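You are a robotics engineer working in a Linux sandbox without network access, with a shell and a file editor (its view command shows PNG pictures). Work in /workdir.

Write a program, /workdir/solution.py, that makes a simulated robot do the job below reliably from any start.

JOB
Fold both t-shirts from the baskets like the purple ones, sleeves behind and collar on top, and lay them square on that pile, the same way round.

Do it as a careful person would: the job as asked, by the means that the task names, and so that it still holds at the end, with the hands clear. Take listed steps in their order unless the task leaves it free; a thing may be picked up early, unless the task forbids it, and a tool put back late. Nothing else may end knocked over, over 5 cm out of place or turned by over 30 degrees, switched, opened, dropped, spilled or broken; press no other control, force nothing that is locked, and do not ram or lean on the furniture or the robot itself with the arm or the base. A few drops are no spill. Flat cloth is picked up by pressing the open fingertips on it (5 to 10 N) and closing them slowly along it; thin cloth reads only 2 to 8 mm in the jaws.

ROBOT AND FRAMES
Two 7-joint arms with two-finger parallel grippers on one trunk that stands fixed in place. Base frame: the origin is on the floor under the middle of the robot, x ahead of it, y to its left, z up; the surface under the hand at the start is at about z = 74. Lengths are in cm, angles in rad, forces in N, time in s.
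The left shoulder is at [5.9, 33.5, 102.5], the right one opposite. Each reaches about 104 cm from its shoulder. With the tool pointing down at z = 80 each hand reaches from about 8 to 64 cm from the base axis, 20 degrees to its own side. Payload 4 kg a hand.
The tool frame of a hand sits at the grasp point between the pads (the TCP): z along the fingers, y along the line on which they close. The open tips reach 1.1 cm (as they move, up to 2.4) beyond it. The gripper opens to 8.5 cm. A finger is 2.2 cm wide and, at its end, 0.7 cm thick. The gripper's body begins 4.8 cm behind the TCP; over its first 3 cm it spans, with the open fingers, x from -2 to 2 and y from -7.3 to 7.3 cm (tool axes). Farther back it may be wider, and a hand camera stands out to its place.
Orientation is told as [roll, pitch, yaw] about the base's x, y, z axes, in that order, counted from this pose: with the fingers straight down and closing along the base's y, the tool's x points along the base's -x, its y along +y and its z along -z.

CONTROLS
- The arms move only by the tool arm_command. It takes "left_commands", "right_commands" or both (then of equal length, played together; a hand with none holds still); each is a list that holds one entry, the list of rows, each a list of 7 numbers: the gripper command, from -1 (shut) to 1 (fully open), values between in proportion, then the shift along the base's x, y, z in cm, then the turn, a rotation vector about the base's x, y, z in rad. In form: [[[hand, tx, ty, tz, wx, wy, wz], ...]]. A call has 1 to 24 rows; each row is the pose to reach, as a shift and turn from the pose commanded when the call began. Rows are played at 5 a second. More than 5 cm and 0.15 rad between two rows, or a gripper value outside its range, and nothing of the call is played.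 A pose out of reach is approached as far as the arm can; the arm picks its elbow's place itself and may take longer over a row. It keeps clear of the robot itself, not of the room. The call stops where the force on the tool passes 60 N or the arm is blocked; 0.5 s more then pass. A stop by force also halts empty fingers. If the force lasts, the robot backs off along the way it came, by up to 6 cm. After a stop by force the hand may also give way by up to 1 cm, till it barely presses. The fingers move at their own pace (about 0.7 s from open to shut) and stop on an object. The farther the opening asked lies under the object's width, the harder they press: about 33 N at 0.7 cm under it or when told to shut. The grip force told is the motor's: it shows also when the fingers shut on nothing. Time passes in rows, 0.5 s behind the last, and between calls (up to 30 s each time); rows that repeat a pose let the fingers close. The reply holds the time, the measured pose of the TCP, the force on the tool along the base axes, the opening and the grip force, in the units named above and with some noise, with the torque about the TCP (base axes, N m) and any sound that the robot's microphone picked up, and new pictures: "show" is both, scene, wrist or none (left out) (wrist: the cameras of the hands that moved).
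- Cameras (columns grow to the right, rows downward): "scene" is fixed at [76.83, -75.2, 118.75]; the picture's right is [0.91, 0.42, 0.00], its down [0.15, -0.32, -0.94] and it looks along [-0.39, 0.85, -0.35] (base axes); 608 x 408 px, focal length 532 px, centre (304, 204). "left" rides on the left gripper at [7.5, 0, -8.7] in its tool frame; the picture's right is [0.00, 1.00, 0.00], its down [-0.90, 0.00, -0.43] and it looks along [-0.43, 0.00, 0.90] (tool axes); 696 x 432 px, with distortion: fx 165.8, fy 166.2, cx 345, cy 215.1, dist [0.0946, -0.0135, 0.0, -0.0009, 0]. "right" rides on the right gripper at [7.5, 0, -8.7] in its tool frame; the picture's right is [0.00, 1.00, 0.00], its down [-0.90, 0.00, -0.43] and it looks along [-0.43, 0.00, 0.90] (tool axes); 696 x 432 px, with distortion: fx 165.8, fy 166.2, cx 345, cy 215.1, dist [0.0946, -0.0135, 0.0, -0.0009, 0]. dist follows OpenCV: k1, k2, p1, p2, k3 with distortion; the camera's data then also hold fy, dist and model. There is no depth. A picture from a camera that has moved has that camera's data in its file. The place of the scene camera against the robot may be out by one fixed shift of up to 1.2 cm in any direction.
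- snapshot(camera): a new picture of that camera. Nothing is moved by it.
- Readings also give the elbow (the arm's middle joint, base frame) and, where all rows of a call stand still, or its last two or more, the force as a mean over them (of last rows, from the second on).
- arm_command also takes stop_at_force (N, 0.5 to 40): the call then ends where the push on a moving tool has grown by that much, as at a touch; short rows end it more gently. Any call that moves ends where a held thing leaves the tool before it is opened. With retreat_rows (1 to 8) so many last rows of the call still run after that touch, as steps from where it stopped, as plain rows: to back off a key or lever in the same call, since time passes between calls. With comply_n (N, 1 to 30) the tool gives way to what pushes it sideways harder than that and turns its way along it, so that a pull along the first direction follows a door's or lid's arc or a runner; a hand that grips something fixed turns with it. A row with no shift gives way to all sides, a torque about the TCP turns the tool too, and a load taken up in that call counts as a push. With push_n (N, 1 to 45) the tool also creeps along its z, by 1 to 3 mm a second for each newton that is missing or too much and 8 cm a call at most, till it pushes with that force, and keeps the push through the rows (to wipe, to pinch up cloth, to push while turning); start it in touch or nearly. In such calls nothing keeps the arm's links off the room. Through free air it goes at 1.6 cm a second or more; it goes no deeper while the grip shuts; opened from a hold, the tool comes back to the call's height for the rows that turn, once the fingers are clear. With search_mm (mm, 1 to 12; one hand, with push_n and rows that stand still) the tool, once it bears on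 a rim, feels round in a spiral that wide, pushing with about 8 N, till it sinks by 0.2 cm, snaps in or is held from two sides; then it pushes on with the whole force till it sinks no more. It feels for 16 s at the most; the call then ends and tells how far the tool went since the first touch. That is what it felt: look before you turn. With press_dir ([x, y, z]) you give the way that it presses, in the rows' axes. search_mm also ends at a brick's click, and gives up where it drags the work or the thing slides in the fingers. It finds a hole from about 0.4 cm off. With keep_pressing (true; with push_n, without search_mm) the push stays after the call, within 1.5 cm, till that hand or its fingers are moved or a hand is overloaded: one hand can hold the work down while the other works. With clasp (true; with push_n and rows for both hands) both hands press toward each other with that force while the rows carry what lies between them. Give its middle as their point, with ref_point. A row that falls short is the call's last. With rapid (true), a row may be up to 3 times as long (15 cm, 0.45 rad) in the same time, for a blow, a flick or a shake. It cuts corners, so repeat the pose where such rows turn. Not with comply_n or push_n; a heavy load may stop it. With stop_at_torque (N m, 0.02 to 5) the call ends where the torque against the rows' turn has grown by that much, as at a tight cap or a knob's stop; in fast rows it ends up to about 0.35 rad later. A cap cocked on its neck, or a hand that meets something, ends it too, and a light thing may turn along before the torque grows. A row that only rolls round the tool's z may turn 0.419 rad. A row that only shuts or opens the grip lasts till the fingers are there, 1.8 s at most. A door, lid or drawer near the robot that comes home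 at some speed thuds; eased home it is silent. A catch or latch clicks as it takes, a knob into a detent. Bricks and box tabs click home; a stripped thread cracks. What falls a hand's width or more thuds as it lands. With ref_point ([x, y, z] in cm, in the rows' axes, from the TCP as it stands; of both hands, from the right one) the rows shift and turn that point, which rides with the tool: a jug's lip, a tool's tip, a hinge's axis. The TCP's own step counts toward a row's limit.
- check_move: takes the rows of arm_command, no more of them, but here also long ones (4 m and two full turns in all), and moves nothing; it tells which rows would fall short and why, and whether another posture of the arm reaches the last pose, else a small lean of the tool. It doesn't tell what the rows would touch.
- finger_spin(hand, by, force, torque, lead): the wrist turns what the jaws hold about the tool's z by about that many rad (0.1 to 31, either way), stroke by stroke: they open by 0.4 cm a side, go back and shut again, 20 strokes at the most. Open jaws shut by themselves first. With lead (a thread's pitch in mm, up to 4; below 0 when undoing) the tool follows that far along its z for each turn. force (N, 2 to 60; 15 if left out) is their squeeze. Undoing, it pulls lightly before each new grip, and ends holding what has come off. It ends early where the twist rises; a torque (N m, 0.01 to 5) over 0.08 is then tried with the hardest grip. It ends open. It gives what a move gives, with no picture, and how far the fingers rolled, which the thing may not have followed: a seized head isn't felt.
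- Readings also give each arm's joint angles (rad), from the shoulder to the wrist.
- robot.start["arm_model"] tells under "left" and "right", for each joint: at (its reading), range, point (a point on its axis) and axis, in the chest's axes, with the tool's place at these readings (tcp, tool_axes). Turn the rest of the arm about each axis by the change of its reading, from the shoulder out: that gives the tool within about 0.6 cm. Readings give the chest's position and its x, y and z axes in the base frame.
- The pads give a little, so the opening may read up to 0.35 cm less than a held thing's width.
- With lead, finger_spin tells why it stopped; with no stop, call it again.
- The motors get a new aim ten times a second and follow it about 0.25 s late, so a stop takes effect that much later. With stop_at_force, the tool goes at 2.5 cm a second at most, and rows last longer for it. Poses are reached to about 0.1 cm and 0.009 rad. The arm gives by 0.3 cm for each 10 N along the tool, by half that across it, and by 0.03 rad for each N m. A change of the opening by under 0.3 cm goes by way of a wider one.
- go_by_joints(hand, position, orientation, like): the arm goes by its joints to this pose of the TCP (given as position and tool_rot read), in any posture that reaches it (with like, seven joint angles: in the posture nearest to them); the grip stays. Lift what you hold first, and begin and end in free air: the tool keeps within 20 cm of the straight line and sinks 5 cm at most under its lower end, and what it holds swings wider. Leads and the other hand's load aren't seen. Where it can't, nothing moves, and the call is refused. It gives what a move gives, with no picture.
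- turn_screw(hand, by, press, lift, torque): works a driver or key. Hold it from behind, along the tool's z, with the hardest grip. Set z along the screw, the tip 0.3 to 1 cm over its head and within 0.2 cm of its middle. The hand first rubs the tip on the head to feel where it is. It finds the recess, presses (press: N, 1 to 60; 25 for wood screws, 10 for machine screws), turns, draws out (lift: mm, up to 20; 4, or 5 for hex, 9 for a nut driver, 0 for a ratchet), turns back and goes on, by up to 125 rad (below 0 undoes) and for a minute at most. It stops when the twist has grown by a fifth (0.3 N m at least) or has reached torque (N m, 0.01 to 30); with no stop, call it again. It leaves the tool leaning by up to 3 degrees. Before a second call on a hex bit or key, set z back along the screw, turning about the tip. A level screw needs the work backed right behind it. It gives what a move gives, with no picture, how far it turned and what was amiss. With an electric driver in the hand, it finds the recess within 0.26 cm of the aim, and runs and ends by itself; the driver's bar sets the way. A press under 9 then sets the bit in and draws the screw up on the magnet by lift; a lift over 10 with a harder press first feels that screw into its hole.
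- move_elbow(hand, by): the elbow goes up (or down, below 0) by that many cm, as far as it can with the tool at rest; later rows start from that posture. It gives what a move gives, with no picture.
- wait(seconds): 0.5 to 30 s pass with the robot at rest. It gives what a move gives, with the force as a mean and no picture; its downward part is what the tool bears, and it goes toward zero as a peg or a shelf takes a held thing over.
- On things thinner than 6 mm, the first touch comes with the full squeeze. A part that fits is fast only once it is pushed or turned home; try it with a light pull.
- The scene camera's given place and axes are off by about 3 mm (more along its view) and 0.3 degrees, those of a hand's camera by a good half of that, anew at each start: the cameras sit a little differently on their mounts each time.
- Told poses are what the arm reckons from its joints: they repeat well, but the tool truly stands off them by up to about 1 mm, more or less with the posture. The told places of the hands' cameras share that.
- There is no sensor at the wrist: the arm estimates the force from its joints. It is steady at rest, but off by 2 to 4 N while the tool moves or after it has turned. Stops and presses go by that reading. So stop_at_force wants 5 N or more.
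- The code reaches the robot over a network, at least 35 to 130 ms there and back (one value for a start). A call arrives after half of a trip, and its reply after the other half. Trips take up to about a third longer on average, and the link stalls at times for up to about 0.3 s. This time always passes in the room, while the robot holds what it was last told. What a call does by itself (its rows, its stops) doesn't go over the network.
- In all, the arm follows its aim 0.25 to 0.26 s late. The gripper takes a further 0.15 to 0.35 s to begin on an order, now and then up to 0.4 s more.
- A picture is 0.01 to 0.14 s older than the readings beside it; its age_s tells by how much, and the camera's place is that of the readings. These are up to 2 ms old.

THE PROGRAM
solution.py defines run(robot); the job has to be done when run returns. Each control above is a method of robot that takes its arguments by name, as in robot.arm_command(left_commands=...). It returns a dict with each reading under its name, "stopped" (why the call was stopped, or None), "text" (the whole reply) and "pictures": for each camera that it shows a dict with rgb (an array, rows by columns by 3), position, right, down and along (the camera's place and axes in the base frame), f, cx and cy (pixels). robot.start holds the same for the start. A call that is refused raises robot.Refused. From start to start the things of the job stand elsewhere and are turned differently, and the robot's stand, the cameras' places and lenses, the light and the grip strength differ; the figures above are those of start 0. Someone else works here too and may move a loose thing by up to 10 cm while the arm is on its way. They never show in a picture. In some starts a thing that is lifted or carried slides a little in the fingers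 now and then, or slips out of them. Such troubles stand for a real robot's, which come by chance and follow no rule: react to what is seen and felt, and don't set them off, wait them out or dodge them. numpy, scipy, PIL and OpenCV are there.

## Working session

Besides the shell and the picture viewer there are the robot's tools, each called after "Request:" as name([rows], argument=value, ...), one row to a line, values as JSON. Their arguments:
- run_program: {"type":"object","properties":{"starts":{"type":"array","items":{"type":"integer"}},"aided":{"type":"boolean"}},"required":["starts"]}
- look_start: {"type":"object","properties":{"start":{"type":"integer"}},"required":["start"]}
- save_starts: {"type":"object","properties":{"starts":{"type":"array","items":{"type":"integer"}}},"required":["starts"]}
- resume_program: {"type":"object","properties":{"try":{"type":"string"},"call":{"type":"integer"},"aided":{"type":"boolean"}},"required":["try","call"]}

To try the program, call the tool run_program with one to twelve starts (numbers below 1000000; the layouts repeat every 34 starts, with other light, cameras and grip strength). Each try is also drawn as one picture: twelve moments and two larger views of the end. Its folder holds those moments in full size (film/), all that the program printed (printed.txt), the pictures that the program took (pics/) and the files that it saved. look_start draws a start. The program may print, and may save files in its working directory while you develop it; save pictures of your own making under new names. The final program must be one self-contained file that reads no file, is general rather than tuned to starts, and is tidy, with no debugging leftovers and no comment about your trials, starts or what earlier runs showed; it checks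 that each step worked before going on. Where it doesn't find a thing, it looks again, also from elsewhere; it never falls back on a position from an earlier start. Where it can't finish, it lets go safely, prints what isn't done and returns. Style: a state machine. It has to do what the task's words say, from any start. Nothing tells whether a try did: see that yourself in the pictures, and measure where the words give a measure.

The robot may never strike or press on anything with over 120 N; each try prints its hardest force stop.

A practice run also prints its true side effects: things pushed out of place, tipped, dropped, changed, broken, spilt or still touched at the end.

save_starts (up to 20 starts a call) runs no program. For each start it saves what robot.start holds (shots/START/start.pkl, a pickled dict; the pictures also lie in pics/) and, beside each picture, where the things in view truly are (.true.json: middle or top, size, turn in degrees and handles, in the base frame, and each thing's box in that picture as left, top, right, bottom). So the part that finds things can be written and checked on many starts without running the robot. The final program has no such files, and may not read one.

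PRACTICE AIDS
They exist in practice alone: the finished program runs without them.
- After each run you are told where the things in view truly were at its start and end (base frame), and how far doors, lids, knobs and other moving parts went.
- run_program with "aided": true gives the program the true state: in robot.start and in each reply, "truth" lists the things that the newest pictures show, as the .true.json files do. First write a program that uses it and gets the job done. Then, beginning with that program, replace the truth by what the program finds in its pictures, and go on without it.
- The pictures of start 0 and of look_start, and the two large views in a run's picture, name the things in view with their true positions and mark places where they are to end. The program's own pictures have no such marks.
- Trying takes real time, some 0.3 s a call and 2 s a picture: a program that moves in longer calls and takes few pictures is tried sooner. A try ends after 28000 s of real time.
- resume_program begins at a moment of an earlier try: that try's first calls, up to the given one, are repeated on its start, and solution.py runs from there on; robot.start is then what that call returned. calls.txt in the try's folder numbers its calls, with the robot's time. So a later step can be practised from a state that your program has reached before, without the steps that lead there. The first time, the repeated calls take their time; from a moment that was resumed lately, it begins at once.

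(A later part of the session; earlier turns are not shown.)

Request:
run_program(starts=[4,38,72,106,140,174,208,242], aided=true)

```text
start 4: the program ran to its end; ended at 44 s after 15 calls; force stops 0; side effects: none; picture: runs/008_start4/film.png
truly, at the start (base frame, cm): yellow t-shirt middle [39.0, 36.3, 77.0], its own corners (two of the hem, then the upper outer ends) [[37.3, 37.2, 74.5], [40.2, 31.1, 74.5], [42.0, 27.3, 74.9], [33.1, 44.2, 74.5]], the middle of its top edge [38.0, 24.8, 74.5], 24% lying open; orange t-shirt middle [50.0, -33.0, 77.0], its own corners (two of the hem, then the upper outer ends) [[51.6, -34.2, 74.5], [49.4, -27.7, 74.5], [48.1, -23.7, 74.9], [55.0, -41.5, 74.5]], the middle of its top edge [52.3, -21.8, 74.5], 23% lying open; cream basket middle [39.6, 34.6, 76.0], turned -95.0 degrees; folded purple t-shirt middle [69.5, 34.6, 77.1], turned -89.0 degrees; folded purple t-shirt middle [70.5, 35.0, 75.0], turned -91.0 degrees; grey basket middle [49.6, -31.3, 76.0], turned -102.0 degrees
truly, at the end (base frame, cm): yellow t-shirt middle [67.4, -20.8, 77.9], its own corners (two of the hem, then the upper outer ends) [[67.9, -6.4, 75.4], [73.4, -24.2, 74.5], [71.2, -28.8, 77.2], [56.0, -22.8, 74.5]], the middle of its top edge [65.3, -21.7, 82.1], 22% lying open; orange t-shirt middle [50.0, -33.0, 77.0], its own corners (two of the hem, then the upper outer ends) [[51.6, -34.2, 74.5], [49.4, -27.7, 74.5], [48.1, -23.7, 74.9], [55.0, -41.5, 74.5]], the middle of its top edge [52.3, -21.7, 74.5], 23% lying open; grey basket middle [49.6, -31.3, 76.0], turned -102.0 degrees; pink kit box inner wall middle [41.2, -63.1, 74.1], turned to 0.0 degrees (shut 90.0, open 0.0); cream basket middle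 [39.6, 34.6, 76.0], turned -95.0 degrees; pink kit box wall top middle [41.2, -65.9, 74.1], turned to -0.0 degrees (shut 90.0, open 0.0)
truly, parts that move: pink kit box inner wall turns from 90 (shut) to 0 (open) degrees: 0 at the start, 0 to 0 on the way, 0 at the end; pink kit box wall top turns from 90 (shut) to 0 (open) degrees: -0 at the start, -0 to -0 on the way, -0 at the end
eft hand): the arm was blocked (upper arm on someth | l [51.0, 32.0, 101.8] F[0.1, 0.8, 3.0] w8.53 g0.1 | r [45.1, -10.0, 106.4] F[0.8, -0.9, 0.1] w8.53 g0.1
SHORT 25.7 stopped in row 2 (left hand): the arm was blocked (upper arm on something outside); the commanded pose is now the measured one ['stopped in row 2 (left hand): the arm was blocked (upper arm on something outside); the commanded pose is now the measured one']
[above] t=3.9 real=5 stopped in row 2 (left hand): the arm was blocked (upper arm on someth | l [50.5, 31.0, 101.6] F[-2.1, 3.8, -0.3] w8.23 g0.0
[press] t=5.5 real=6  | l [50.5, 31.0, 101.2] F[-0.9, 2.9, 2.0] w4.33 g0.0
[pinch] t=7.3 real=9  | l [50.5, 31.0, 100.9] F[-1.0, 2.1, 1.5] w0.0 g14.8
[lay] t=19.7 real=28  | l [29.0, 4.1, 78.0] F[1.5, -0.3, 2.3] w0.0 g14.9
[look] t=22.9 real=32  | l [47.8, 3.8, 104.8] F[-7.6, 1.3, -5.1] w8.48 g0.1
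    oc [[37.3, 37.2, 74.5], [40.2, 31.1, 74.5], [42.0, 27.3, 74.9], [33.1, 44.2, 74.5]] neck [38.0, 24.8, 74.5] open 0.24 top 81.7
[above] t=30.2 real=51  | l [33.1, 44.3, 77.7] F[2.5, 0.6, 1.6] w3.99 g0.1 | r [41.8, 27.1, 77.6] F[0.9, -0.8, -0.2] w3.99 g0.1
[press] t=31.2 real=62  | l [33.1, 44.2, 77.4] F[2.4, 1.1, 3.0] w3.99 g0.2 | r [41.9, 27.2, 77.3] F[1.4, -2.1, 3.1] w3.99 g0.1
[pinch] t=33.8 real=108  | l [33.1, 44.2, 77.3] F[0.8, 0.3, 7.4] w0.76 g13.3 | r [41.8, 27.3, 77.3] F[1.3, -0.5, 5.8] w0.48 g19.5
SHORT 2.9 None ['left_joint angles: [-2.302, -0.475, -1.862, 1.368, -0.911, 1.211, 0.848]']
[hang] t=38.4 real=177  | l [63.6, 21.2, 115.5] F[1.2, -29.2, -1.0] w0.23 g20.2 | r [63.6, -15.8, 115.6] F[4.2, 28.4, -0.7] w0.36 g19.9
    oc [[73.5, 13.9, 90.7], [69.9, -2.0, 82.6], [65.9, -15.7, 113.0], [61.3, 15.9, 109.2]] neck [63.2, -10.0, 110.6] open 0.22 top 115.3
SHORT 45.6 stopped in row 4 (left hand): the held thing left the tool; the commanded pose is now the measured one ['left_joint angles: [-2.358, -0.56, -1.868, 1.559, -1.002, 1.038, 0.963]', 'chest axes: [[1.0, -0.0001, -0.0004], [0.0001, 1.0, 0.0002], [0.0004, -0.0002, 1.0]]']
[laid] t=39.8 real=194 stopped in row 4 (left hand): the held thing left the tool; the comman | l [64.8, 26.8, 107.1] F[2.5, -1.1, 1.2] w0.0 g16.6 | r [65.0, -22.0, 105.9] F[2.4, -1.4, -2.8] w0.27 g19.8
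[look] t=43.7 real=225  | l [48.0, 4.4, 105.1] F[2.4, -1.1, 2.2] w8.53 g0.0 | r [39.9, -34.9, 105.2] F[2.0, -2.1, -1.3] w8.53 g0.1
    oc [[67.9, -6.4, 75.4], [73.4, -24.2, 74.5], [71.2, -28.8, 77.2], [56.0, -22.8, 74.5]] neck [65.3, -21.7, 82.1] open 0.22 top 86.0

start 38: the program ran to its end; ended at 19 s after 14 calls; force stops 0; side effects: none; picture: runs/008_start38/film.png
truly, at the start (base frame, cm): yellow t-shirt middle [39.0, 36.3, 77.0], its own corners (two of the hem, then the upper outer ends) [[37.3, 37.2, 74.5], [40.2, 31.1, 74.5], [42.0, 27.3, 74.9], [33.1, 44.2, 74.5]], the middle of its top edge [38.0, 24.8, 74.5], 24% lying open; orange t-shirt middle [50.0, -33.0, 77.0], its own corners (two of the hem, then the upper outer ends) [[51.6, -34.2, 74.5], [49.4, -27.7, 74.5], [48.1, -23.7, 74.9], [55.0, -41.5, 74.5]], the middle of its top edge [52.3, -21.8, 74.5], 23% lying open; cream basket middle [39.6, 34.6, 76.0], turned -95.0 degrees; folded purple t-shirt middle [69.5, 34.6, 77.1], turned -89.0 degrees; folded purple t-shirt middle [70.5, 35.0, 75.0], turned -91.0 degrees; grey basket middle [49.6, -31.3, 76.0], turned -102.0 degrees
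truly, at the end (base frame, cm): yellow t-shirt middle [39.0, 36.3, 77.0], its own corners (two of the hem, then the upper outer ends) [[37.3, 37.2, 74.5], [40.2, 31.1, 74.5], [42.0, 27.3, 74.9], [33.1, 44.2, 74.5]], the middle of its top edge [38.0, 24.8, 74.5], 24% lying open; orange t-shirt middle [50.0, -33.0, 77.0], its own corners (two of the hem, then the upper outer ends) [[51.6, -34.2, 74.5], [49.4, -27.7, 74.5], [48.1, -23.7, 74.9], [55.0, -41.5, 74.5]], the middle of its top edge [52.3, -21.8, 74.5], 23% lying open; cream basket middle [39.6, 34.6, 76.0], turned -95.0 degrees; folded purple t-shirt middle [69.5, 34.6, 77.1], turned -89.0 degrees; folded purple t-shirt middle [70.5, 35.0, 75.0], turned -91.0 degrees; grey basket middle [49.6, -31.3, 76.0], turned -102.0 degrees
)']
[look] t=10.3 real=14  | l [41.0, 36.5, 99.3] F[0.8, 0.8, -0.1] w4.25 g0.0
    oc [[37.3, 37.2, 74.5], [40.2, 31.1, 74.5], [42.0, 27.3, 74.9], [33.1, 44.2, 74.5]] neck [38.0, 24.8, 74.5] open 0.24 top 81.7
SHORT 24.9 None ['left hand out of reach, approached as far as the arm can: row 1 (row 1: joint 6, 7 at its end (1 is at the shoulder); short by 1.8 cm and 0.122 rad)']
SHORT 49.5 None ['left hand out of reach, approached as far as the arm can: row 1 (row 1: joint 6, 7 at its end (1 is at the shoulder); short by 0.9 cm and 0.122 rad)']
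[above] t=12.8 real=17  | l [40.7, 36.5, 99.2] F[0.4, 0.8, 1.1] w8.23 g0.1 | r [46.0, -14.0, 104.9] F[1.9, -2.2, 0.8] w8.23 g0.0
SHORT 47.0 None ['left hand out of reach, approached as far as the arm can: row 1 (row 1: joint 6, 7 at its end (1 is at the shoulder); short by 1.3 cm and 0.122 rad)', 'right_joint angles: [0.482, 0.351, -0.009, 1.477, -0.005, 1.302, 1.054]']
[press] t=14.2 real=20  | l [40.5, 36.7, 99.0] F[0.3, 1.5, 0.4] w3.98 g0.1 | r [45.8, -11.4, 103.1] F[0.6, -2.5, 0.0] w4.06 g0.0
SHORT 44.0 None ['left hand out of reach, approached as far as the arm can: row 1 (row 1: joint 6, 7 at its end (1 is at the shoulder); short by 1.3 cm and 0.122 rad)']
[pinch] t=15.6 real=21  | l [40.4, 36.8, 98.8] F[0.4, 0.3, 0.1] w3.74 g0.0 | r [45.5, -9.0, 101.4] F[0.2, -1.4, 0.2] w3.71 g0.0
SHORT 31.5 None ['left hand out of reach, approached as far as the arm can: row 1 (row 1: joint 6, 7 at its end (1 is at the shoulder); short by 2.9 cm and 0.0 rad)']
[hang] t=16.8 real=26  | l [40.3, 36.9, 99.7] F[0.8, 0.0, -0.4] w0.0 g33.4 | r [45.5, -9.0, 105.2] F[1.9, -1.4, -0.2] w0.0 g29.3
    oc [[37.3, 37.2, 74.5], [40.2, 31.1, 74.5], [42.0, 27.3, 74.9], [33.1, 44.2, 74.5]] neck [38.0, 24.8, 74.5] open 0.24 top 81.7
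SHORT 35.4 None ['left hand out of reach, approached as far as the arm can: row 1 (row 1: joint 6, 7 at its end (1 is at the shoulder); short by 2.7 cm and 0.14 rad)']
[laid] t=17.6 real=27  | l [40.3, 36.9, 99.7] F[0.3, -0.4, -0.4] w0.0 g32.9 | r [47.4, -9.9, 105.4] F[1.9, -2.5, -1.5] w0.0 g30.0
SHORT 34.3 None ['left hand out of reach, approached as far as the arm can: row 2 (row 2: joint 6, 7 at its end (1 is at the shoulder); short by 2.3 cm and 0.0 rad)']
[look] t=19.3 real=31  | l [40.2, 37.1, 100.7] F[0.2, 0.7, -0.6] w4.29 g0.0 | r [47.4, -9.9, 108.8] F[2.5, -0.9, -0.8] w4.33 g0.0
    oc [[37.3, 37.2, 74.5], [40.2, 31.1, 74.5], [42.0, 27.3, 74.9], [33.1, 44.2, 74.5]] neck [38.0, 24.8, 74.5] open 0.24 top 81.7

start 72: the program ran to its end; ended at 45 s after 14 calls; force stops 1, the hardest at 60 N; side effects: none; picture: runs/008_start72/film.png
truly, at the start (base frame, cm): yellow t-shirt middle [39.0, 36.3, 77.0], its own corners (two of the hem, then the upper outer ends) [[37.3, 37.2, 74.5], [40.2, 31.1, 74.5], [42.0, 27.3, 74.9], [33.1, 44.2, 74.5]], the middle of its top edge [38.0, 24.8, 74.5], 24% lying open; orange t-shirt middle [50.0, -33.0, 77.0], its own corners (two of the hem, then the upper outer ends) [[51.6, -34.2, 74.5], [49.4, -27.7, 74.5], [48.1, -23.7, 74.9], [55.0, -41.5, 74.5]], the middle of its top edge [52.3, -21.8, 74.5], 23% lying open; cream basket middle [39.6, 34.6, 76.0], turned -95.0 degrees; folded purple t-shirt middle [69.5, 34.6, 77.1], turned -89.0 degrees; folded purple t-shirt middle [70.5, 35.0, 75.0], turned -91.0 degrees; grey basket middle [49.6, -31.3, 76.0], turned -102.0 degrees
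truly, at the end (base frame, cm): yellow t-shirt middle [43.8, -16.8, 77.0], its own corners (two of the hem, then the upper outer ends) [[57.7, -5.3, 74.2], [60.3, -12.5, 76.8], [31.5, -25.0, 74.1], [47.7, -15.5, 74.1]], the middle of its top edge [29.9, -23.8, 74.1], 26% lying open; orange t-shirt middle [50.0, -33.0, 76.9], its own corners (two of the hem, then the upper outer ends) [[51.6, -34.2, 74.5], [49.4, -27.7, 74.5], [48.0, -23.8, 74.9], [55.0, -41.5, 74.5]], the middle of its top edge [52.2, -21.3, 74.5], 24% lying open; grey basket middle [49.6, -31.3, 76.0], turned -102.0 degrees; pink kit box inner wall middle [41.2, -63.1, 74.1], turned to 0.0 degrees (shut 90.0, open 0.0); pink kit box wall top middle [41.2, -65.9, 74.1], turned to -0.0 degrees (shut 90.0, open 0.0); cream basket middle [39.6, 34.6, 76.0], turned -95.0 degrees
truly, parts that move: pink kit box inner wall turns from 90 (shut) to 0 (open) degrees: 0 at the start, 0 to 0 on the way, 0 at the end; pink kit box wall top turns from 90 (shut) to 0 (open) degrees: -0 at the start, -0 to -0 on the way, -0 at the end; pink kit box right front ear turns from 90 (shut) to 0 (open) degrees: -0 at the start, -0 to -0 on the way, -0 at the end
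was blocked (upper arm on someth | l [44.3, 29.2, 104.8] F[-1.6, -0.1, -0.4] w4.24 g0.0
[pinch] t=10.3 real=22  | l [31.0, 44.2, 77.3] F[-0.4, 0.6, 0.1] w0.0 g36.5
SHORT 17.0 None ['left_joint angles: [-1.796, -0.714, -2.03, 1.813, -0.801, 0.965, 0.178]', 'left hand out of reach, approached as far as the arm can: row 9 (row 9: the arm would meet the other arm; short by 1.1 cm and 0.017 rad)']
[lay] t=18.7 real=45  | l [42.4, 4.0, 88.4] F[-0.4, 2.2, -1.6] w0.0 g35.5
SHORT 8.5 stopped in row 6 (left hand): the force on the tool passed its limit at 60 N (the readings are from after the stop) (hand on the other arm); the commanded pose is now the measured one ['left_joint angles: [-1.658, -0.611, -1.902, 1.676, -0.515, 1.068, -0.077]', 'right_joint angles: [0.623, 0.208, -0.028, 1.611, -0.045, 1.194, 2.131]']
[look] t=21.5 real=49 stopped in row 6 (left hand): the force on the tool passed its limit a | l [43.9, 5.3, 97.7] F[0.2, 2.6, -5.6] w5.63 g0.0
    oc [[37.3, 37.2, 74.5], [40.2, 31.1, 74.5], [42.0, 27.3, 74.9], [33.5, 45.5, 74.5]] neck [38.0, 24.9, 74.5] open 0.25 top 81.4
[above] t=29.2 real=69  | l [33.5, 45.5, 77.7] F[-1.5, 2.2, -2.1] w4.08 g0.0 | r [41.8, 27.0, 77.7] F[0.2, -0.3, -0.1] w4.03 g0.1
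[press] t=30.3 real=83  | l [33.6, 45.5, 77.0] F[-2.6, 0.7, 9.4] w4.13 g1.2 | r [42.0, 27.3, 77.2] F[-0.4, -2.0, 8.2] w4.08 g0.7
[pinch] t=32.7 real=123  | l [33.6, 45.4, 77.2] F[1.0, -1.0, 16.9] w0.64 g17.3 | r [41.8, 27.3, 77.3] F[-1.1, 1.7, 9.5] w0.35 g44.6
SHORT 9.3 stopped in row 20 (left hand): the held thing left the tool; the commanded pose is now the measured one ['left_joint angles: [-1.937, -0.367, -1.609, 1.517, -0.695, 1.206, 0.71]', 'chest axes: [[1.0, -0.0001, -0.0003], [0.0001, 1.0, -0.0001], [0.0003, 0.0001, 1.0]]']
[hang] t=37.1 real=192 stopped in row 20 (left hand): the held thing left the tool; the comma | l [55.0, 21.8, 115.5] F[-1.7, 0.2, -2.4] w0.0 g36.0 | r [62.9, -16.7, 115.2] F[-0.7, -0.9, -1.1] w0.32 g45.2
    oc [[72.1, -22.5, 74.2], [75.1, -16.4, 80.1], [65.1, -16.5, 112.3], [56.2, -17.1, 84.9]] neck [61.1, -20.5, 109.6] open 0.13 top 115.2
[laid] t=40.9 real=227  | l [30.9, 17.5, 77.9] F[-0.5, 1.4, -2.5] w0.0 g36.4 | r [29.9, -23.9, 78.1] F[1.8, 1.3, 1.2] w0.32 g44.9
[look] t=44.7 real=251  | l [48.0, 4.0, 105.0] F[-2.3, 0.8, -1.5] w8.51 g0.0 | r [40.0, -35.0, 105.0] F[0.1, 0.9, 0.2] w8.51 g0.0
    oc [[57.7, -5.3, 74.2], [60.3, -12.5, 76.8], [31.5, -25.0, 74.1], [47.7, -15.5, 74.1]] neck [29.9, -23.8, 74.1] open 0.26 top 81.5

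start 106: the program ran to its end; ended at 21 s after 15 calls; force stops 0; side effects: none; picture: runs/008_start106/film.png
truly, at the start (base frame, cm): yellow t-shirt middle [39.0, 36.3, 77.0], its own corners (two of the hem, then the upper outer ends) [[37.3, 37.2, 74.5], [40.2, 31.1, 74.5], [42.0, 27.3, 74.9], [33.1, 44.2, 74.5]], the middle of its top edge [38.0, 24.8, 74.5], 24% lying open; orange t-shirt middle [50.0, -33.0, 77.0], its own corners (two of the hem, then the upper outer ends) [[51.6, -34.2, 74.5], [49.4, -27.7, 74.5], [48.1, -23.7, 74.9], [55.0, -41.5, 74.5]], the middle of its top edge [52.3, -21.8, 74.5], 23% lying open; cream basket middle [39.6, 34.6, 76.0], turned -95.0 degrees; grey basket middle [49.6, -31.3, 76.0], turned -102.0 degrees; folded purple t-shirt middle [69.5, 34.6, 77.1], turned -89.0 degrees; folded purple t-shirt middle [70.5, 35.0, 75.0], turned -91.0 degrees
truly, at the end (base frame, cm): yellow t-shirt middle [39.0, 36.3, 77.0], its own corners (two of the hem, then the upper outer ends) [[37.3, 37.2, 74.5], [40.2, 31.1, 74.5], [42.0, 27.3, 74.9], [33.1, 44.2, 74.5]], the middle of its top edge [38.0, 24.8, 74.5], 24% lying open; orange t-shirt middle [50.0, -33.0, 77.0], its own corners (two of the hem, then the upper outer ends) [[51.6, -34.2, 74.5], [49.4, -27.7, 74.5], [48.1, -23.7, 74.9], [55.0, -41.5, 74.5]], the middle of its top edge [52.3, -21.8, 74.5], 23% lying open; cream basket middle [39.6, 34.6, 76.0], turned -95.0 degrees; folded purple t-shirt middle [69.5, 34.6, 77.1], turned -89.0 degrees; grey basket middle [49.6, -31.3, 76.0], turned -102.0 degrees; folded purple t-shirt middle [70.5, 35.0, 75.0], turned -91.0 degrees
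ne ['left hand out of reach, approached as far as the arm can: row 1 (row 1: joint 6, 7 at its end (1 is at the shoulder); short by 2.5 cm and 0.14 rad)']
[lay] t=10.1 real=14  | l [43.5, 34.5, 100.6] F[4.0, -4.1, -2.5] w0.0 g22.6
SHORT 31.2 None ['left hand out of reach, approached as far as the arm can: row 2 (row 2: joint 6, 7 at its end (1 is at the shoulder); short by 2.3 cm and 0.0 rad)']
[look] t=11.9 real=17  | l [43.3, 34.6, 101.7] F[3.1, -4.4, -1.7] w4.32 g0.1
    oc [[37.3, 37.2, 74.5], [40.2, 31.1, 74.5], [42.0, 27.3, 74.9], [33.1, 44.2, 74.5]] neck [38.0, 24.8, 74.5] open 0.24 top 81.7
SHORT 24.4 None ['left hand out of reach, approached as far as the arm can: row 1 (row 1: joint 6, 7 at its end (1 is at the shoulder); short by 1.7 cm and 0.122 rad)']
SHORT 46.8 None ['left hand out of reach, approached as far as the arm can: row 1 (row 1: joint 6, 7 at its end (1 is at the shoulder); short by 0.9 cm and 0.122 rad)']
[above] t=14.6 real=21  | l [43.0, 34.8, 101.5] F[2.8, -4.2, -2.9] w8.21 g0.0 | r [46.0, -12.7, 101.9] F[-0.4, -4.9, 3.7] w8.24 g0.0
[press] t=16.4 real=24  | l [43.0, 34.8, 100.9] F[3.7, -4.6, -1.6] w3.04 g0.0 | r [46.1, -12.7, 101.8] F[0.9, -4.5, 3.9] w3.01 g0.0
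[pinch] t=17.8 real=26  | l [43.0, 34.7, 100.5] F[2.9, -5.6, -0.7] w0.0 g20.9 | r [46.0, -12.7, 101.7] F[0.4, -4.1, 4.3] w0.0 g23.0
SHORT 27.5 None ['left hand out of reach, approached as far as the arm can: row 1 (row 1: joint 6, 7 at its end (1 is at the shoulder); short by 2.0 cm and 0.0 rad)']
[hang] t=18.6 real=31  | l [42.8, 34.9, 102.4] F[4.3, -4.5, -3.1] w0.0 g21.2 | r [46.1, -12.7, 105.4] F[-0.6, -4.2, 2.0] w0.0 g21.6
    oc [[37.3, 37.2, 74.5], [40.2, 31.1, 74.5], [42.0, 27.3, 74.9], [33.1, 44.2, 74.5]] neck [38.0, 24.8, 74.5] open 0.24 top 81.7
SHORT 34.5 None ['left hand out of reach, approached as far as the arm can: row 1 (row 1: joint 6, 7 at its end (1 is at the shoulder); short by 2.0 cm and 0.122 rad)']
[laid] t=19.5 real=33  | l [42.8, 34.9, 102.3] F[3.6, -2.9, -3.3] w0.0 g21.1 | r [47.6, -13.2, 105.6] F[0.8, -4.6, 2.7] w0.0 g22.3
SHORT 31.5 None ['left hand out of reach, approached as far as the arm can: row 2 (row 2: joint 6, 7 at its end (1 is at the shoulder); short by 2.3 cm and 0.0 rad)']
[look] t=21.3 real=38  | l [42.7, 35.0, 103.3] F[4.1, -4.0, -3.3] w4.25 g0.1 | r [47.6, -13.1, 109.0] F[0.7, -5.0, 3.7] w4.32 g0.0
    oc [[37.3, 37.2, 74.5], [40.2, 31.1, 74.5], [42.0, 27.3, 74.9], [33.1, 44.2, 74.5]] neck [38.0, 24.8, 74.5] open 0.24 top 81.7

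start 140: the program ran to its end; ended at 21 s after 14 calls; force stops 0; side effects: none; picture: runs/008_start140/film.png
truly, at the start (base frame, cm): yellow t-shirt middle [39.0, 36.3, 77.0], its own corners (two of the hem, then the upper outer ends) [[37.3, 37.2, 74.5], [40.2, 31.1, 74.5], [42.0, 27.3, 74.9], [33.1, 44.2, 74.5]], the middle of its top edge [38.0, 24.8, 74.5], 24% lying open; orange t-shirt middle [50.0, -33.0, 77.0], its own corners (two of the hem, then the upper outer ends) [[51.6, -34.2, 74.5], [49.4, -27.7, 74.5], [48.1, -23.7, 74.9], [55.0, -41.5, 74.5]], the middle of its top edge [52.3, -21.8, 74.5], 23% lying open; cream basket middle [39.6, 34.6, 76.0], turned -95.0 degrees; folded purple t-shirt middle [69.5, 34.6, 77.1], turned -89.0 degrees; folded purple t-shirt middle [70.5, 35.0, 75.0], turned -91.0 degrees; grey basket middle [49.6, -31.3, 76.0], turned -102.0 degrees
truly, at the end (base frame, cm): yellow t-shirt middle [39.0, 36.3, 77.0], its own corners (two of the hem, then the upper outer ends) [[37.3, 37.2, 74.5], [40.2, 31.1, 74.5], [42.0, 27.3, 74.9], [33.1, 44.2, 74.5]], the middle of its top edge [38.0, 24.8, 74.5], 24% lying open; orange t-shirt middle [50.0, -33.0, 77.0], its own corners (two of the hem, then the upper outer ends) [[51.6, -34.2, 74.5], [49.4, -27.7, 74.5], [48.1, -23.7, 74.9], [55.0, -41.5, 74.5]], the middle of its top edge [52.3, -21.8, 74.5], 23% lying open; cream basket middle [39.6, 34.6, 76.0], turned -95.0 degrees; folded purple t-shirt middle [69.5, 34.6, 77.1], turned -89.0 degrees; folded purple t-shirt middle [70.5, 35.0, 75.0], turned -91.0 degrees; grey basket middle [49.6, -31.3, 76.0], turned -102.0 degrees
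t 6, 7 at its end (1 is at the shoulder); short by 2.3 cm and 0.0 rad)']
[look] t=10.8 real=15  | l [43.4, 39.2, 100.0] F[-1.7, 0.6, -1.1] w4.24 g0.1
    oc [[37.3, 37.2, 74.5], [40.2, 31.1, 74.5], [42.0, 27.3, 74.9], [33.1, 44.2, 74.5]] neck [38.0, 24.8, 74.5] open 0.24 top 81.7
SHORT 28.4 None ['left hand out of reach, approached as far as the arm can: row 1 (row 1: joint 6, 7 at its end (1 is at the shoulder); short by 1.9 cm and 0.122 rad)']
SHORT 46.9 None ['left hand out of reach, approached as far as the arm can: row 1 (row 1: joint 6, 7 at its end (1 is at the shoulder); short by 1.0 cm and 0.122 rad)']
[above] t=13.6 real=19  | l [43.1, 39.1, 99.8] F[-1.9, 0.8, -2.0] w8.2 g0.1 | r [46.1, -13.0, 101.6] F[-3.3, 2.4, 8.5] w8.25 g0.0
SHORT 44.6 None ['left hand out of reach, approached as far as the arm can: row 1 (row 1: joint 6, 7 at its end (1 is at the shoulder); short by 1.3 cm and 0.122 rad)']
[press] t=15.2 real=22  | l [43.0, 39.3, 99.6] F[-1.6, 1.0, -1.2] w3.0 g0.1 | r [45.8, -10.5, 100.0] F[-3.2, 2.1, 8.5] w3.04 g0.0
SHORT 41.7 None ['left hand out of reach, approached as far as the arm can: row 1 (row 1: joint 6, 7 at its end (1 is at the shoulder); short by 1.3 cm and 0.122 rad)']
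[pinch] t=16.7 real=24  | l [42.7, 39.4, 99.4] F[-1.9, 1.2, -2.1] w2.8 g0.1 | r [45.6, -8.1, 98.6] F[-4.0, 2.6, 8.3] w2.84 g0.0
SHORT 30.7 None ['left hand out of reach, approached as far as the arm can: row 1 (row 1: joint 6, 7 at its end (1 is at the shoulder); short by 2.9 cm and 0.0 rad)']
[hang] t=18.0 real=30  | l [42.6, 39.4, 100.3] F[-1.9, 1.3, -1.1] w0.0 g16.9 | r [45.6, -8.2, 102.3] F[-1.8, 1.8, 7.7] w0.0 g17.6
    oc [[37.3, 37.2, 74.5], [40.2, 31.1, 74.5], [42.0, 27.3, 74.9], [33.1, 44.2, 74.5]] neck [38.0, 24.8, 74.5] open 0.24 top 81.7
SHORT 33.7 None ['left hand out of reach, approached as far as the arm can: row 1 (row 1: joint 6, 7 at its end (1 is at the shoulder); short by 2.4 cm and 0.122 rad)']
[laid] t=18.9 real=32  | l [42.6, 39.4, 100.3] F[-1.5, 1.6, -1.6] w0.0 g17.1 | r [47.3, -9.0, 102.7] F[-3.5, 2.6, 8.6] w0.0 g16.8
SHORT 36.1 None ['left hand out of reach, approached as far as the arm can: row 2 (row 2: joint 6, 7 at its end (1 is at the shoulder); short by 2.3 cm and 0.0 rad)']
[look] t=20.6 real=36  | l [42.5, 39.5, 101.3] F[-1.6, 0.7, -2.2] w4.33 g0.1 | r [47.2, -9.0, 106.1] F[-2.8, 2.0, 7.3] w4.24 g0.1
    oc [[37.3, 37.2, 74.5], [40.2, 31.1, 74.5], [42.0, 27.3, 74.9], [33.1, 44.2, 74.5]] neck [38.0, 24.8, 74.5] open 0.24 top 81.7

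start 174: the program ran to its end; ended at 59 s after 14 calls; force stops 0; side effects: none; picture: runs/008_start174/film.png
truly, at the start (base frame, cm): yellow t-shirt middle [39.0, 36.3, 77.0], its own corners (two of the hem, then the upper outer ends) [[37.3, 37.2, 74.5], [40.2, 31.1, 74.5], [42.0, 27.3, 74.9], [33.1, 44.2, 74.5]], the middle of its top edge [38.0, 24.8, 74.5], 24% lying open; orange t-shirt middle [50.0, -33.0, 77.0], its own corners (two of the hem, then the upper outer ends) [[51.6, -34.2, 74.5], [49.4, -27.7, 74.5], [48.1, -23.7, 74.9], [55.0, -41.5, 74.5]], the middle of its top edge [52.3, -21.8, 74.5], 23% lying open; cream basket middle [39.6, 34.6, 76.0], turned -95.0 degrees; folded purple t-shirt middle [69.5, 34.6, 77.1], turned -89.0 degrees; grey basket middle [49.6, -31.3, 76.0], turned -102.0 degrees; folded purple t-shirt middle [70.5, 35.0, 75.0], turned -91.0 degrees
truly, at the end (base frame, cm): yellow t-shirt middle [41.9, -17.2, 76.5], its own corners (two of the hem, then the upper outer ends) [[62.3, -14.6, 74.2], [60.5, -18.3, 77.9], [28.9, -26.0, 74.7], [46.1, -8.9, 74.1]], the middle of its top edge [26.5, -22.1, 74.2], 35% lying open; orange t-shirt middle [50.0, -33.0, 77.0], its own corners (two of the hem, then the upper outer ends) [[51.6, -34.2, 74.5], [49.4, -27.7, 74.5], [48.0, -23.8, 74.9], [55.0, -41.5, 74.5]], the middle of its top edge [52.4, -21.3, 74.6], 23% lying open; grey basket middle [49.6, -31.3, 76.0], turned -102.0 degrees; pink kit box inner wall middle [41.2, -63.1, 74.1], turned to 0.0 degrees (shut 90.0, open 0.0); cream basket middle [38.4, 33.9, 76.0], turned -97.0 degrees; pink kit box wall top middle [41.2, -65.9, 74.1], turned to -0.0 degrees (shut 90.0, open 0.0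)
truly, parts that move: pink kit box inner wall turns from 90 (shut) to 0 (open) degrees: 0 at the start, 0 to 0 on the way, 0 at the end; pink kit box wall top turns from 90 (shut) to 0 (open) degrees: -0 at the start, -0 to -0 on the way, -0 at the end; pink kit box right front ear turns from 90 (shut) to 0 (open) degrees: -0 at the start, -0 to -0 on the way, -0 at the end
tside); the commanded pose is now the measured one ['stopped in row 2 (left hand): the arm was blocked (upper arm on something outside); the commanded pose is now the measured one']
[above] t=4.2 real=5 stopped in row 2 (left hand): the arm was blocked (upper arm on someth | l [45.0, 28.3, 103.3] F[0.4, -2.3, -0.2] w8.51 g0.2
SHORT 31.1 stopped in row 4 (left hand): the arm was blocked (upper arm on something outside); the commanded pose is now the measured one ['chest axes: [[1.0, 0.0, -0.0002], [0.0, 1.0, 0.0005], [0.0002, -0.0005, 1.0]]', 'stopped in row 4 (left hand): the arm was blocked (upper arm on something outside); the commanded pose is now the measured one']
[press] t=5.4 real=6 stopped in row 4 (left hand): the arm was blocked (upper arm on someth | l [43.8, 29.2, 101.2] F[0.5, -1.4, 0.3] w6.12 g0.1
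[pinch] t=10.0 real=39  | l [31.0, 44.3, 77.3] F[-1.3, 0.5, 4.0] w0.0 g20.9
[lay] t=18.9 real=60  | l [29.0, 4.0, 78.0] F[-2.9, 0.6, 1.8] w0.0 g20.6
[look] t=22.1 real=65  | l [47.6, 3.8, 104.6] F[-10.7, -0.6, -4.3] w8.51 g0.1
    oc [[37.3, 37.2, 74.5], [40.2, 31.1, 74.5], [42.0, 27.3, 74.9], [33.5, 45.4, 74.5]] neck [37.9, 25.0, 74.5] open 0.25 top 81.3
[above] t=29.5 real=87  | l [33.6, 45.7, 77.7] F[-5.3, 4.8, 9.8] w6.69 g3.3 | r [41.8, 27.0, 77.6] F[5.2, 4.4, -3.2] w6.05 g0.1
[press] t=30.7 real=104  | l [33.5, 45.4, 76.9] F[-2.5, 4.5, 14.9] w6.84 g3.5 | r [42.0, 27.2, 77.0] F[5.2, 2.8, 1.9] w6.12 g1.3
[pinch] t=47.3 real=302  | l [33.6, 45.3, 77.2] F[-3.1, 0.7, 19.0] w4.93 g3.5 | r [41.8, 27.3, 77.4] F[3.4, 4.9, 5.3] w0.59 g14.1
[hang] t=51.9 real=344  | l [63.9, 23.6, 115.4] F[-3.3, 0.6, 2.9] w0.0 g20.5 | r [64.1, -18.3, 115.3] F[6.5, 5.6, -6.1] w0.48 g25.3
    oc [[68.6, -15.8, 74.2], [72.5, -20.3, 82.6], [65.1, -18.2, 112.7], [62.4, -16.6, 86.3]] neck [60.5, -21.5, 110.8] open 0.09 top 115.9
SHORT 2.1 None ['left_joint angles: [-1.824, -0.801, -1.908, 2.306, -1.11, 0.845, 0.686]', 'chest axes: [[1.0, 0.0, 0.0002], [0.0, 1.0, 0.0003], [-0.0002, -0.0003, 1.0]]']
[laid] t=55.1 real=375  | l [32.1, 17.6, 79.8] F[9.7, -0.2, 50.4] w0.0 g20.1 | r [30.0, -24.0, 77.9] F[6.9, 6.2, -4.4] w0.48 g24.6
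SHORT 2.1 None ['left_joint angles: [-1.513, -0.768, -1.508, 1.641, -0.782, 1.154, 0.037]']
[look] t=59.1 real=404  | l [46.9, 4.0, 103.2] F[-1.4, -0.2, 1.5] w8.51 g0.0 | r [40.0, -34.9, 105.0] F[5.9, 4.8, -6.4] w8.51 g0.0
    oc [[62.3, -14.6, 74.2], [60.5, -18.3, 77.9], [28.9, -26.0, 74.7], [46.1, -8.9, 74.1]] neck [26.5, -22.1, 74.2] open 0.35 top 80.7

start 208: the program ran to its end; ended at 20 s after 14 calls; force stops 0; side effects: none; picture: runs/008_start208/film.png
truly, at the start (base frame, cm): yellow t-shirt middle [39.0, 36.3, 77.0], its own corners (two of the hem, then the upper outer ends) [[37.4, 37.2, 74.5], [40.2, 31.1, 74.5], [42.1, 27.3, 74.9], [33.1, 44.1, 74.5]], the middle of its top edge [38.0, 24.8, 74.5], 24% lying open; orange t-shirt middle [50.0, -33.1, 77.0], its own corners (two of the hem, then the upper outer ends) [[51.6, -34.2, 74.5], [49.4, -27.8, 74.5], [48.1, -23.8, 74.9], [55.0, -41.5, 74.5]], the middle of its top edge [52.3, -21.8, 74.5], 23% lying open; cream basket middle [39.6, 34.6, 76.0], turned -95.0 degrees; folded purple t-shirt middle [69.5, 34.5, 77.1], turned -89.0 degrees; folded purple t-shirt middle [70.5, 34.9, 75.0], turned -91.0 degrees; grey basket middle [49.6, -31.3, 76.0], turned -102.0 degrees
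truly, at the end (base frame, cm): yellow t-shirt middle [39.0, 36.3, 77.0], its own corners (two of the hem, then the upper outer ends) [[37.4, 37.2, 74.5], [40.2, 31.1, 74.5], [42.1, 27.3, 74.9], [33.1, 44.1, 74.5]], the middle of its top edge [38.0, 24.8, 74.5], 24% lying open; orange t-shirt middle [50.0, -33.1, 77.0], its own corners (two of the hem, then the upper outer ends) [[51.6, -34.2, 74.5], [49.4, -27.8, 74.5], [48.1, -23.8, 74.9], [55.0, -41.5, 74.5]], the middle of its top edge [52.3, -21.8, 74.5], 23% lying open; cream basket middle [39.6, 34.6, 76.0], turned -95.0 degrees; folded purple t-shirt middle [69.5, 34.5, 77.1], turned -89.0 degrees; grey basket middle [49.6, -31.3, 76.0], turned -102.0 degrees; folded purple t-shirt middle [70.5, 34.9, 75.0], turned -91.0 degrees
t 6, 7 at its end (1 is at the shoulder); short by 2.3 cm and 0.0 rad)']
[look] t=10.5 real=17  | l [41.8, 40.4, 98.7] F[0.1, -1.1, -0.3] w4.32 g0.1
    oc [[37.4, 37.2, 74.5], [40.2, 31.1, 74.5], [42.1, 27.3, 74.9], [33.1, 44.1, 74.5]] neck [38.0, 24.8, 74.5] open 0.24 top 81.7
SHORT 28.8 None ['left hand out of reach, approached as far as the arm can: row 1 (row 1: joint 6, 7 at its end (1 is at the shoulder); short by 2.1 cm and 0.122 rad)']
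SHORT 50.5 None ['left hand out of reach, approached as far as the arm can: row 1 (row 1: joint 6, 7 at its end (1 is at the shoulder); short by 0.8 cm and 0.122 rad)']
[above] t=13.2 real=20  | l [41.6, 40.3, 98.6] F[1.5, -2.4, -1.2] w8.24 g0.1 | r [45.8, -15.7, 104.1] F[1.7, -1.1, 1.3] w8.24 g0.1
SHORT 48.1 None ['left hand out of reach, approached as far as the arm can: row 1 (row 1: joint 6, 7 at its end (1 is at the shoulder); short by 1.2 cm and 0.122 rad)']
[press] t=14.6 real=23  | l [41.4, 40.5, 98.4] F[1.2, -1.8, -0.3] w4.0 g0.1 | r [45.6, -13.1, 102.3] F[2.3, -0.5, 0.9] w4.0 g0.1
SHORT 45.0 None ['left hand out of reach, approached as far as the arm can: row 1 (row 1: joint 6, 7 at its end (1 is at the shoulder); short by 1.2 cm and 0.122 rad)']
[pinch] t=16.4 real=25  | l [41.2, 40.5, 98.2] F[1.4, -1.3, -1.3] w3.72 g0.1 | r [45.4, -10.6, 100.8] F[0.6, 1.4, 0.4] w3.8 g0.1
SHORT 32.9 None ['left hand out of reach, approached as far as the arm can: row 1 (row 1: joint 6, 7 at its end (1 is at the shoulder); short by 2.6 cm and 0.0 rad)']
[hang] t=17.6 real=30  | l [41.0, 40.6, 99.3] F[1.4, -0.9, -2.6] w0.0 g24.3 | r [45.3, -10.6, 104.5] F[0.1, 1.8, -0.5] w0.0 g25.2
    oc [[37.4, 37.2, 74.5], [40.2, 31.1, 74.5], [42.1, 27.3, 74.9], [33.1, 44.1, 74.5]] neck [38.0, 24.8, 74.5] open 0.24 top 81.7
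SHORT 34.4 None ['left hand out of reach, approached as far as the arm can: row 1 (row 1: joint 6, 7 at its end (1 is at the shoulder); short by 2.8 cm and 0.122 rad)']
[laid] t=18.4 real=32  | l [41.0, 40.7, 99.3] F[0.4, -1.0, -1.5] w0.0 g24.1 | r [47.3, -11.2, 104.8] F[0.9, 0.0, 0.7] w0.0 g25.2
SHORT 37.7 None ['left hand out of reach, approached as far as the arm can: row 2 (row 2: joint 6, 7 at its end (1 is at the shoulder); short by 2.3 cm and 0.0 rad)']
[look] t=20.0 real=36  | l [40.8, 40.8, 100.4] F[0.8, -0.8, -2.7] w4.24 g0.0 | r [47.2, -11.2, 108.2] F[-0.3, 0.4, 1.6] w4.28 g0.1
    oc [[37.4, 37.2, 74.5], [40.2, 31.1, 74.5], [42.1, 27.3, 74.9], [33.1, 44.1, 74.5]] neck [38.0, 24.8, 74.5] open 0.24 top 81.7

start 242: the program ran to its end; ended at 45 s after 14 calls; force stops 1, the hardest at 60 N; side effects: none; picture: runs/008_start242/film.png
truly, at the start (base frame, cm): yellow t-shirt middle [39.0, 36.3, 77.0], its own corners (two of the hem, then the upper outer ends) [[37.3, 37.2, 74.5], [40.2, 31.1, 74.5], [42.0, 27.3, 74.9], [33.1, 44.2, 74.5]], the middle of its top edge [38.0, 24.8, 74.5], 24% lying open; orange t-shirt middle [50.0, -33.0, 77.0], its own corners (two of the hem, then the upper outer ends) [[51.6, -34.2, 74.5], [49.4, -27.7, 74.5], [48.1, -23.7, 74.9], [55.0, -41.5, 74.5]], the middle of its top edge [52.3, -21.8, 74.5], 23% lying open; cream basket middle [39.6, 34.6, 76.0], turned -95.0 degrees; grey basket middle [49.6, -31.3, 76.0], turned -102.0 degrees; folded purple t-shirt middle [69.5, 34.6, 77.1], turned -89.0 degrees; folded purple t-shirt middle [70.5, 35.0, 75.0], turned -91.0 degrees
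truly, at the end (base frame, cm): yellow t-shirt middle [53.1, 21.2, 76.9], its own corners (two of the hem, then the upper outer ends) [[64.9, 17.9, 74.8], [60.3, 6.9, 74.7], [36.0, 27.8, 74.8], [57.2, 24.6, 80.2]], the middle of its top edge [47.5, 32.2, 74.6], 36% lying open; orange t-shirt middle [50.0, -33.0, 77.0], its own corners (two of the hem, then the upper outer ends) [[51.6, -34.2, 74.5], [49.4, -27.7, 74.5], [48.1, -23.7, 74.9], [55.0, -41.5, 74.5]], the middle of its top edge [52.3, -21.8, 74.5], 23% lying open; grey basket middle [49.6, -31.3, 76.0], turned -102.0 degrees; pink kit box inner wall middle [41.2, -63.1, 74.1], turned to 0.0 degrees (shut 90.0, open 0.0); pink kit box wall top middle [41.2, -65.9, 74.1], turned to -0.0 degrees (shut 90.0, open 0.0); cream basket middle [39.6, 34.6, 76.0], turned -95.0 degrees
truly, parts that move: pink kit box inner wall turns from 90 (shut) to 0 (open) degrees: 0 at the start, 0 to 0 on the way, 0 at the end; pink kit box wall top turns from 90 (shut) to 0 (open) degrees: -0 at the start, -0 to -0 on the way, -0 at the end
: the arm was blocked (upper arm on something outside); the commanded pose is now the measured one']
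[above] t=4.0 real=5 stopped in row 2 (left hand): the arm was blocked (upper arm on someth | l [43.7, 31.9, 108.5] F[1.8, -0.2, -1.2] w8.04 g0.1
SHORT 33.2 stopped in row 2 (left hand): the arm was blocked (upper arm on something outside); the commanded pose is now the measured one ['stopped in row 2 (left hand): the arm was blocked (upper arm on something outside); the commanded pose is now the measured one']
[press] t=5.8 real=7 stopped in row 2 (left hand): the arm was blocked (upper arm on someth | l [43.4, 31.1, 107.9] F[1.3, 1.0, -0.8] w2.84 g0.2
[pinch] t=10.8 real=42  | l [31.0, 44.2, 77.2] F[-5.5, -2.3, 4.3] w0.0 g34.7
[lay] t=19.9 real=69  | l [28.9, 4.0, 78.0] F[-5.4, -4.6, -1.6] w0.0 g34.6
[look] t=23.3 real=74  | l [48.0, 3.9, 105.0] F[-7.5, -3.3, 0.3] w8.52 g0.0
    oc [[37.3, 37.2, 74.5], [40.2, 31.1, 74.5], [42.0, 27.3, 74.9], [33.5, 45.8, 74.5]] neck [37.9, 25.0, 74.5] open 0.25 top 81.3
[above] t=31.1 real=93  | l [33.5, 45.8, 77.6] F[-6.4, -3.9, -0.2] w2.24 g0.2 | r [41.9, 27.1, 77.6] F[-1.5, -0.5, -0.1] w2.2 g0.2
[press] t=33.1 real=125  | l [33.6, 45.8, 77.1] F[-6.8, -3.0, 17.5] w2.72 g0.1 | r [42.0, 27.2, 77.3] F[-2.3, -3.1, 11.2] w2.2 g0.7
[pinch] t=35.1 real=159  | l [33.6, 45.8, 77.1] F[-5.6, -3.8, 31.4] w0.36 g43.0 | r [41.8, 27.4, 77.3] F[-1.8, -0.5, 18.3] w0.4 g8.5
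SHORT 2.6 None []
[hang] t=39.8 real=213  | l [63.6, 21.8, 114.7] F[-5.6, -25.8, 1.4] w0.32 g43.1 | r [63.6, -16.8, 114.5] F[-3.3, 18.1, -0.3] w0.16 g43.1
    oc [[73.2, 16.3, 89.1], [72.0, 4.7, 83.1], [63.6, -15.5, 97.3], [65.3, 20.1, 111.2]] neck [65.8, -6.9, 110.1] open 0.23 top 114.0
SHORT 31.4 stopped in row 8 (right hand): the force on the tool passed its limit at 60 N (the readings are from after the stop); the commanded pose is now the measured one ['left_joint angles: [-2.149, -0.639, -1.824, 1.765, -0.941, 1.066, 0.803]', 'chest axes: [[1.0, 0.0, 0.0001], [0.0, 1.0, 0.0001], [-0.0001, -0.0001, 1.0]]']
[laid] t=41.9 real=237 stopped in row 8 (right hand): the force on the tool passed its limit  | l [54.8, 20.7, 96.8] F[-6.0, -2.5, -0.8] w0.28 g42.4 | r [54.8, -20.6, 96.9] F[-0.6, -3.1, 0.7] w0.0 g34.6
[look] t=44.9 real=258  | l [47.9, 4.0, 105.0] F[-7.8, -3.0, -0.2] w8.48 g0.2 | r [39.9, -34.8, 105.0] F[-1.2, 0.7, 0.8] w8.52 g0.1
    oc [[64.9, 17.9, 74.8], [60.3, 6.9, 74.7], [36.0, 27.8, 74.8], [57.2, 24.6, 80.2]] neck [47.5, 32.2, 74.6] open 0.36 top 81.9
```

```bash
cd /workdir; ls -la --time-style=full-iso runs/008*/pics/000_left.png runs/008*/film.png
```

```text
-rw-r--r-- 1 agent agent 1268598 1970-01-01 00:00:00.000000000 +0000 runs/008_start106/film.png
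-rw-r--r-- 1 agent agent  354417 1970-01-01 00:00:00.000000000 +0000 runs/008_start106/pics/000_left.png
-rw-r--r-- 1 agent agent 1149154 1970-01-01 00:00:00.000000000 +0000 runs/008_start140/film.png
-rw-r--r-- 1 agent agent  347252 1970-01-01 00:00:00.000000000 +0000 runs/008_start140/pics/000_left.png
-rw-r--r-- 1 agent agent 1233289 1970-01-01 00:00:00.000000000 +0000 runs/008_start174/film.png
-rw-r--r-- 1 agent agent  386890 1970-01-01 00:00:00.000000000 +0000 runs/008_start174/pics/000_left.png
-rw-r--r-- 1 agent agent  978791 1970-01-01 00:00:00.000000000 +0000 runs/008_start208/film.png
-rw-r--r-- 1 agent agent  425884 1970-01-01 00:00:00.000000000 +0000 runs/008_start208/pics/000_left.png
-rw-r--r-- 1 agent agent 1346449 1970-01-01 00:00:00.000000000 +0000 runs/008_start242/film.png
-rw-r--r-- 1 agent agent  444268 1970-01-01 00:00:00.000000000 +0000 runs/008_start242/pics/000_left.png
-rw-r--r-- 1 agent agent  950186 1970-01-01 00:00:00.000000000 +0000 runs/008_start38/film.png
-rw-r--r-- 1 agent agent  381439 1970-01-01 00:00:00.000000000 +0000 runs/008_start38/pics/000_left.png
-rw-r--r-- 1 agent agent 1362397 1970-01-01 00:00:00.000000000 +0000 runs/008_start4/film.png
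-rw-r--r-- 1 agent agent  332989 1970-01-01 00:00:00.000000000 +0000 runs/008_start4/pics/000_left.png
-rw-r--r-- 1 agent agent 1224850 1970-01-01 00:00:00.000000000 +0000 runs/008_start72/film.png
-rw-r--r-- 1 agent agent  355483 1970-01-01 00:00:00.000000000 +0000 runs/008_start72/pics/000_left.png
```

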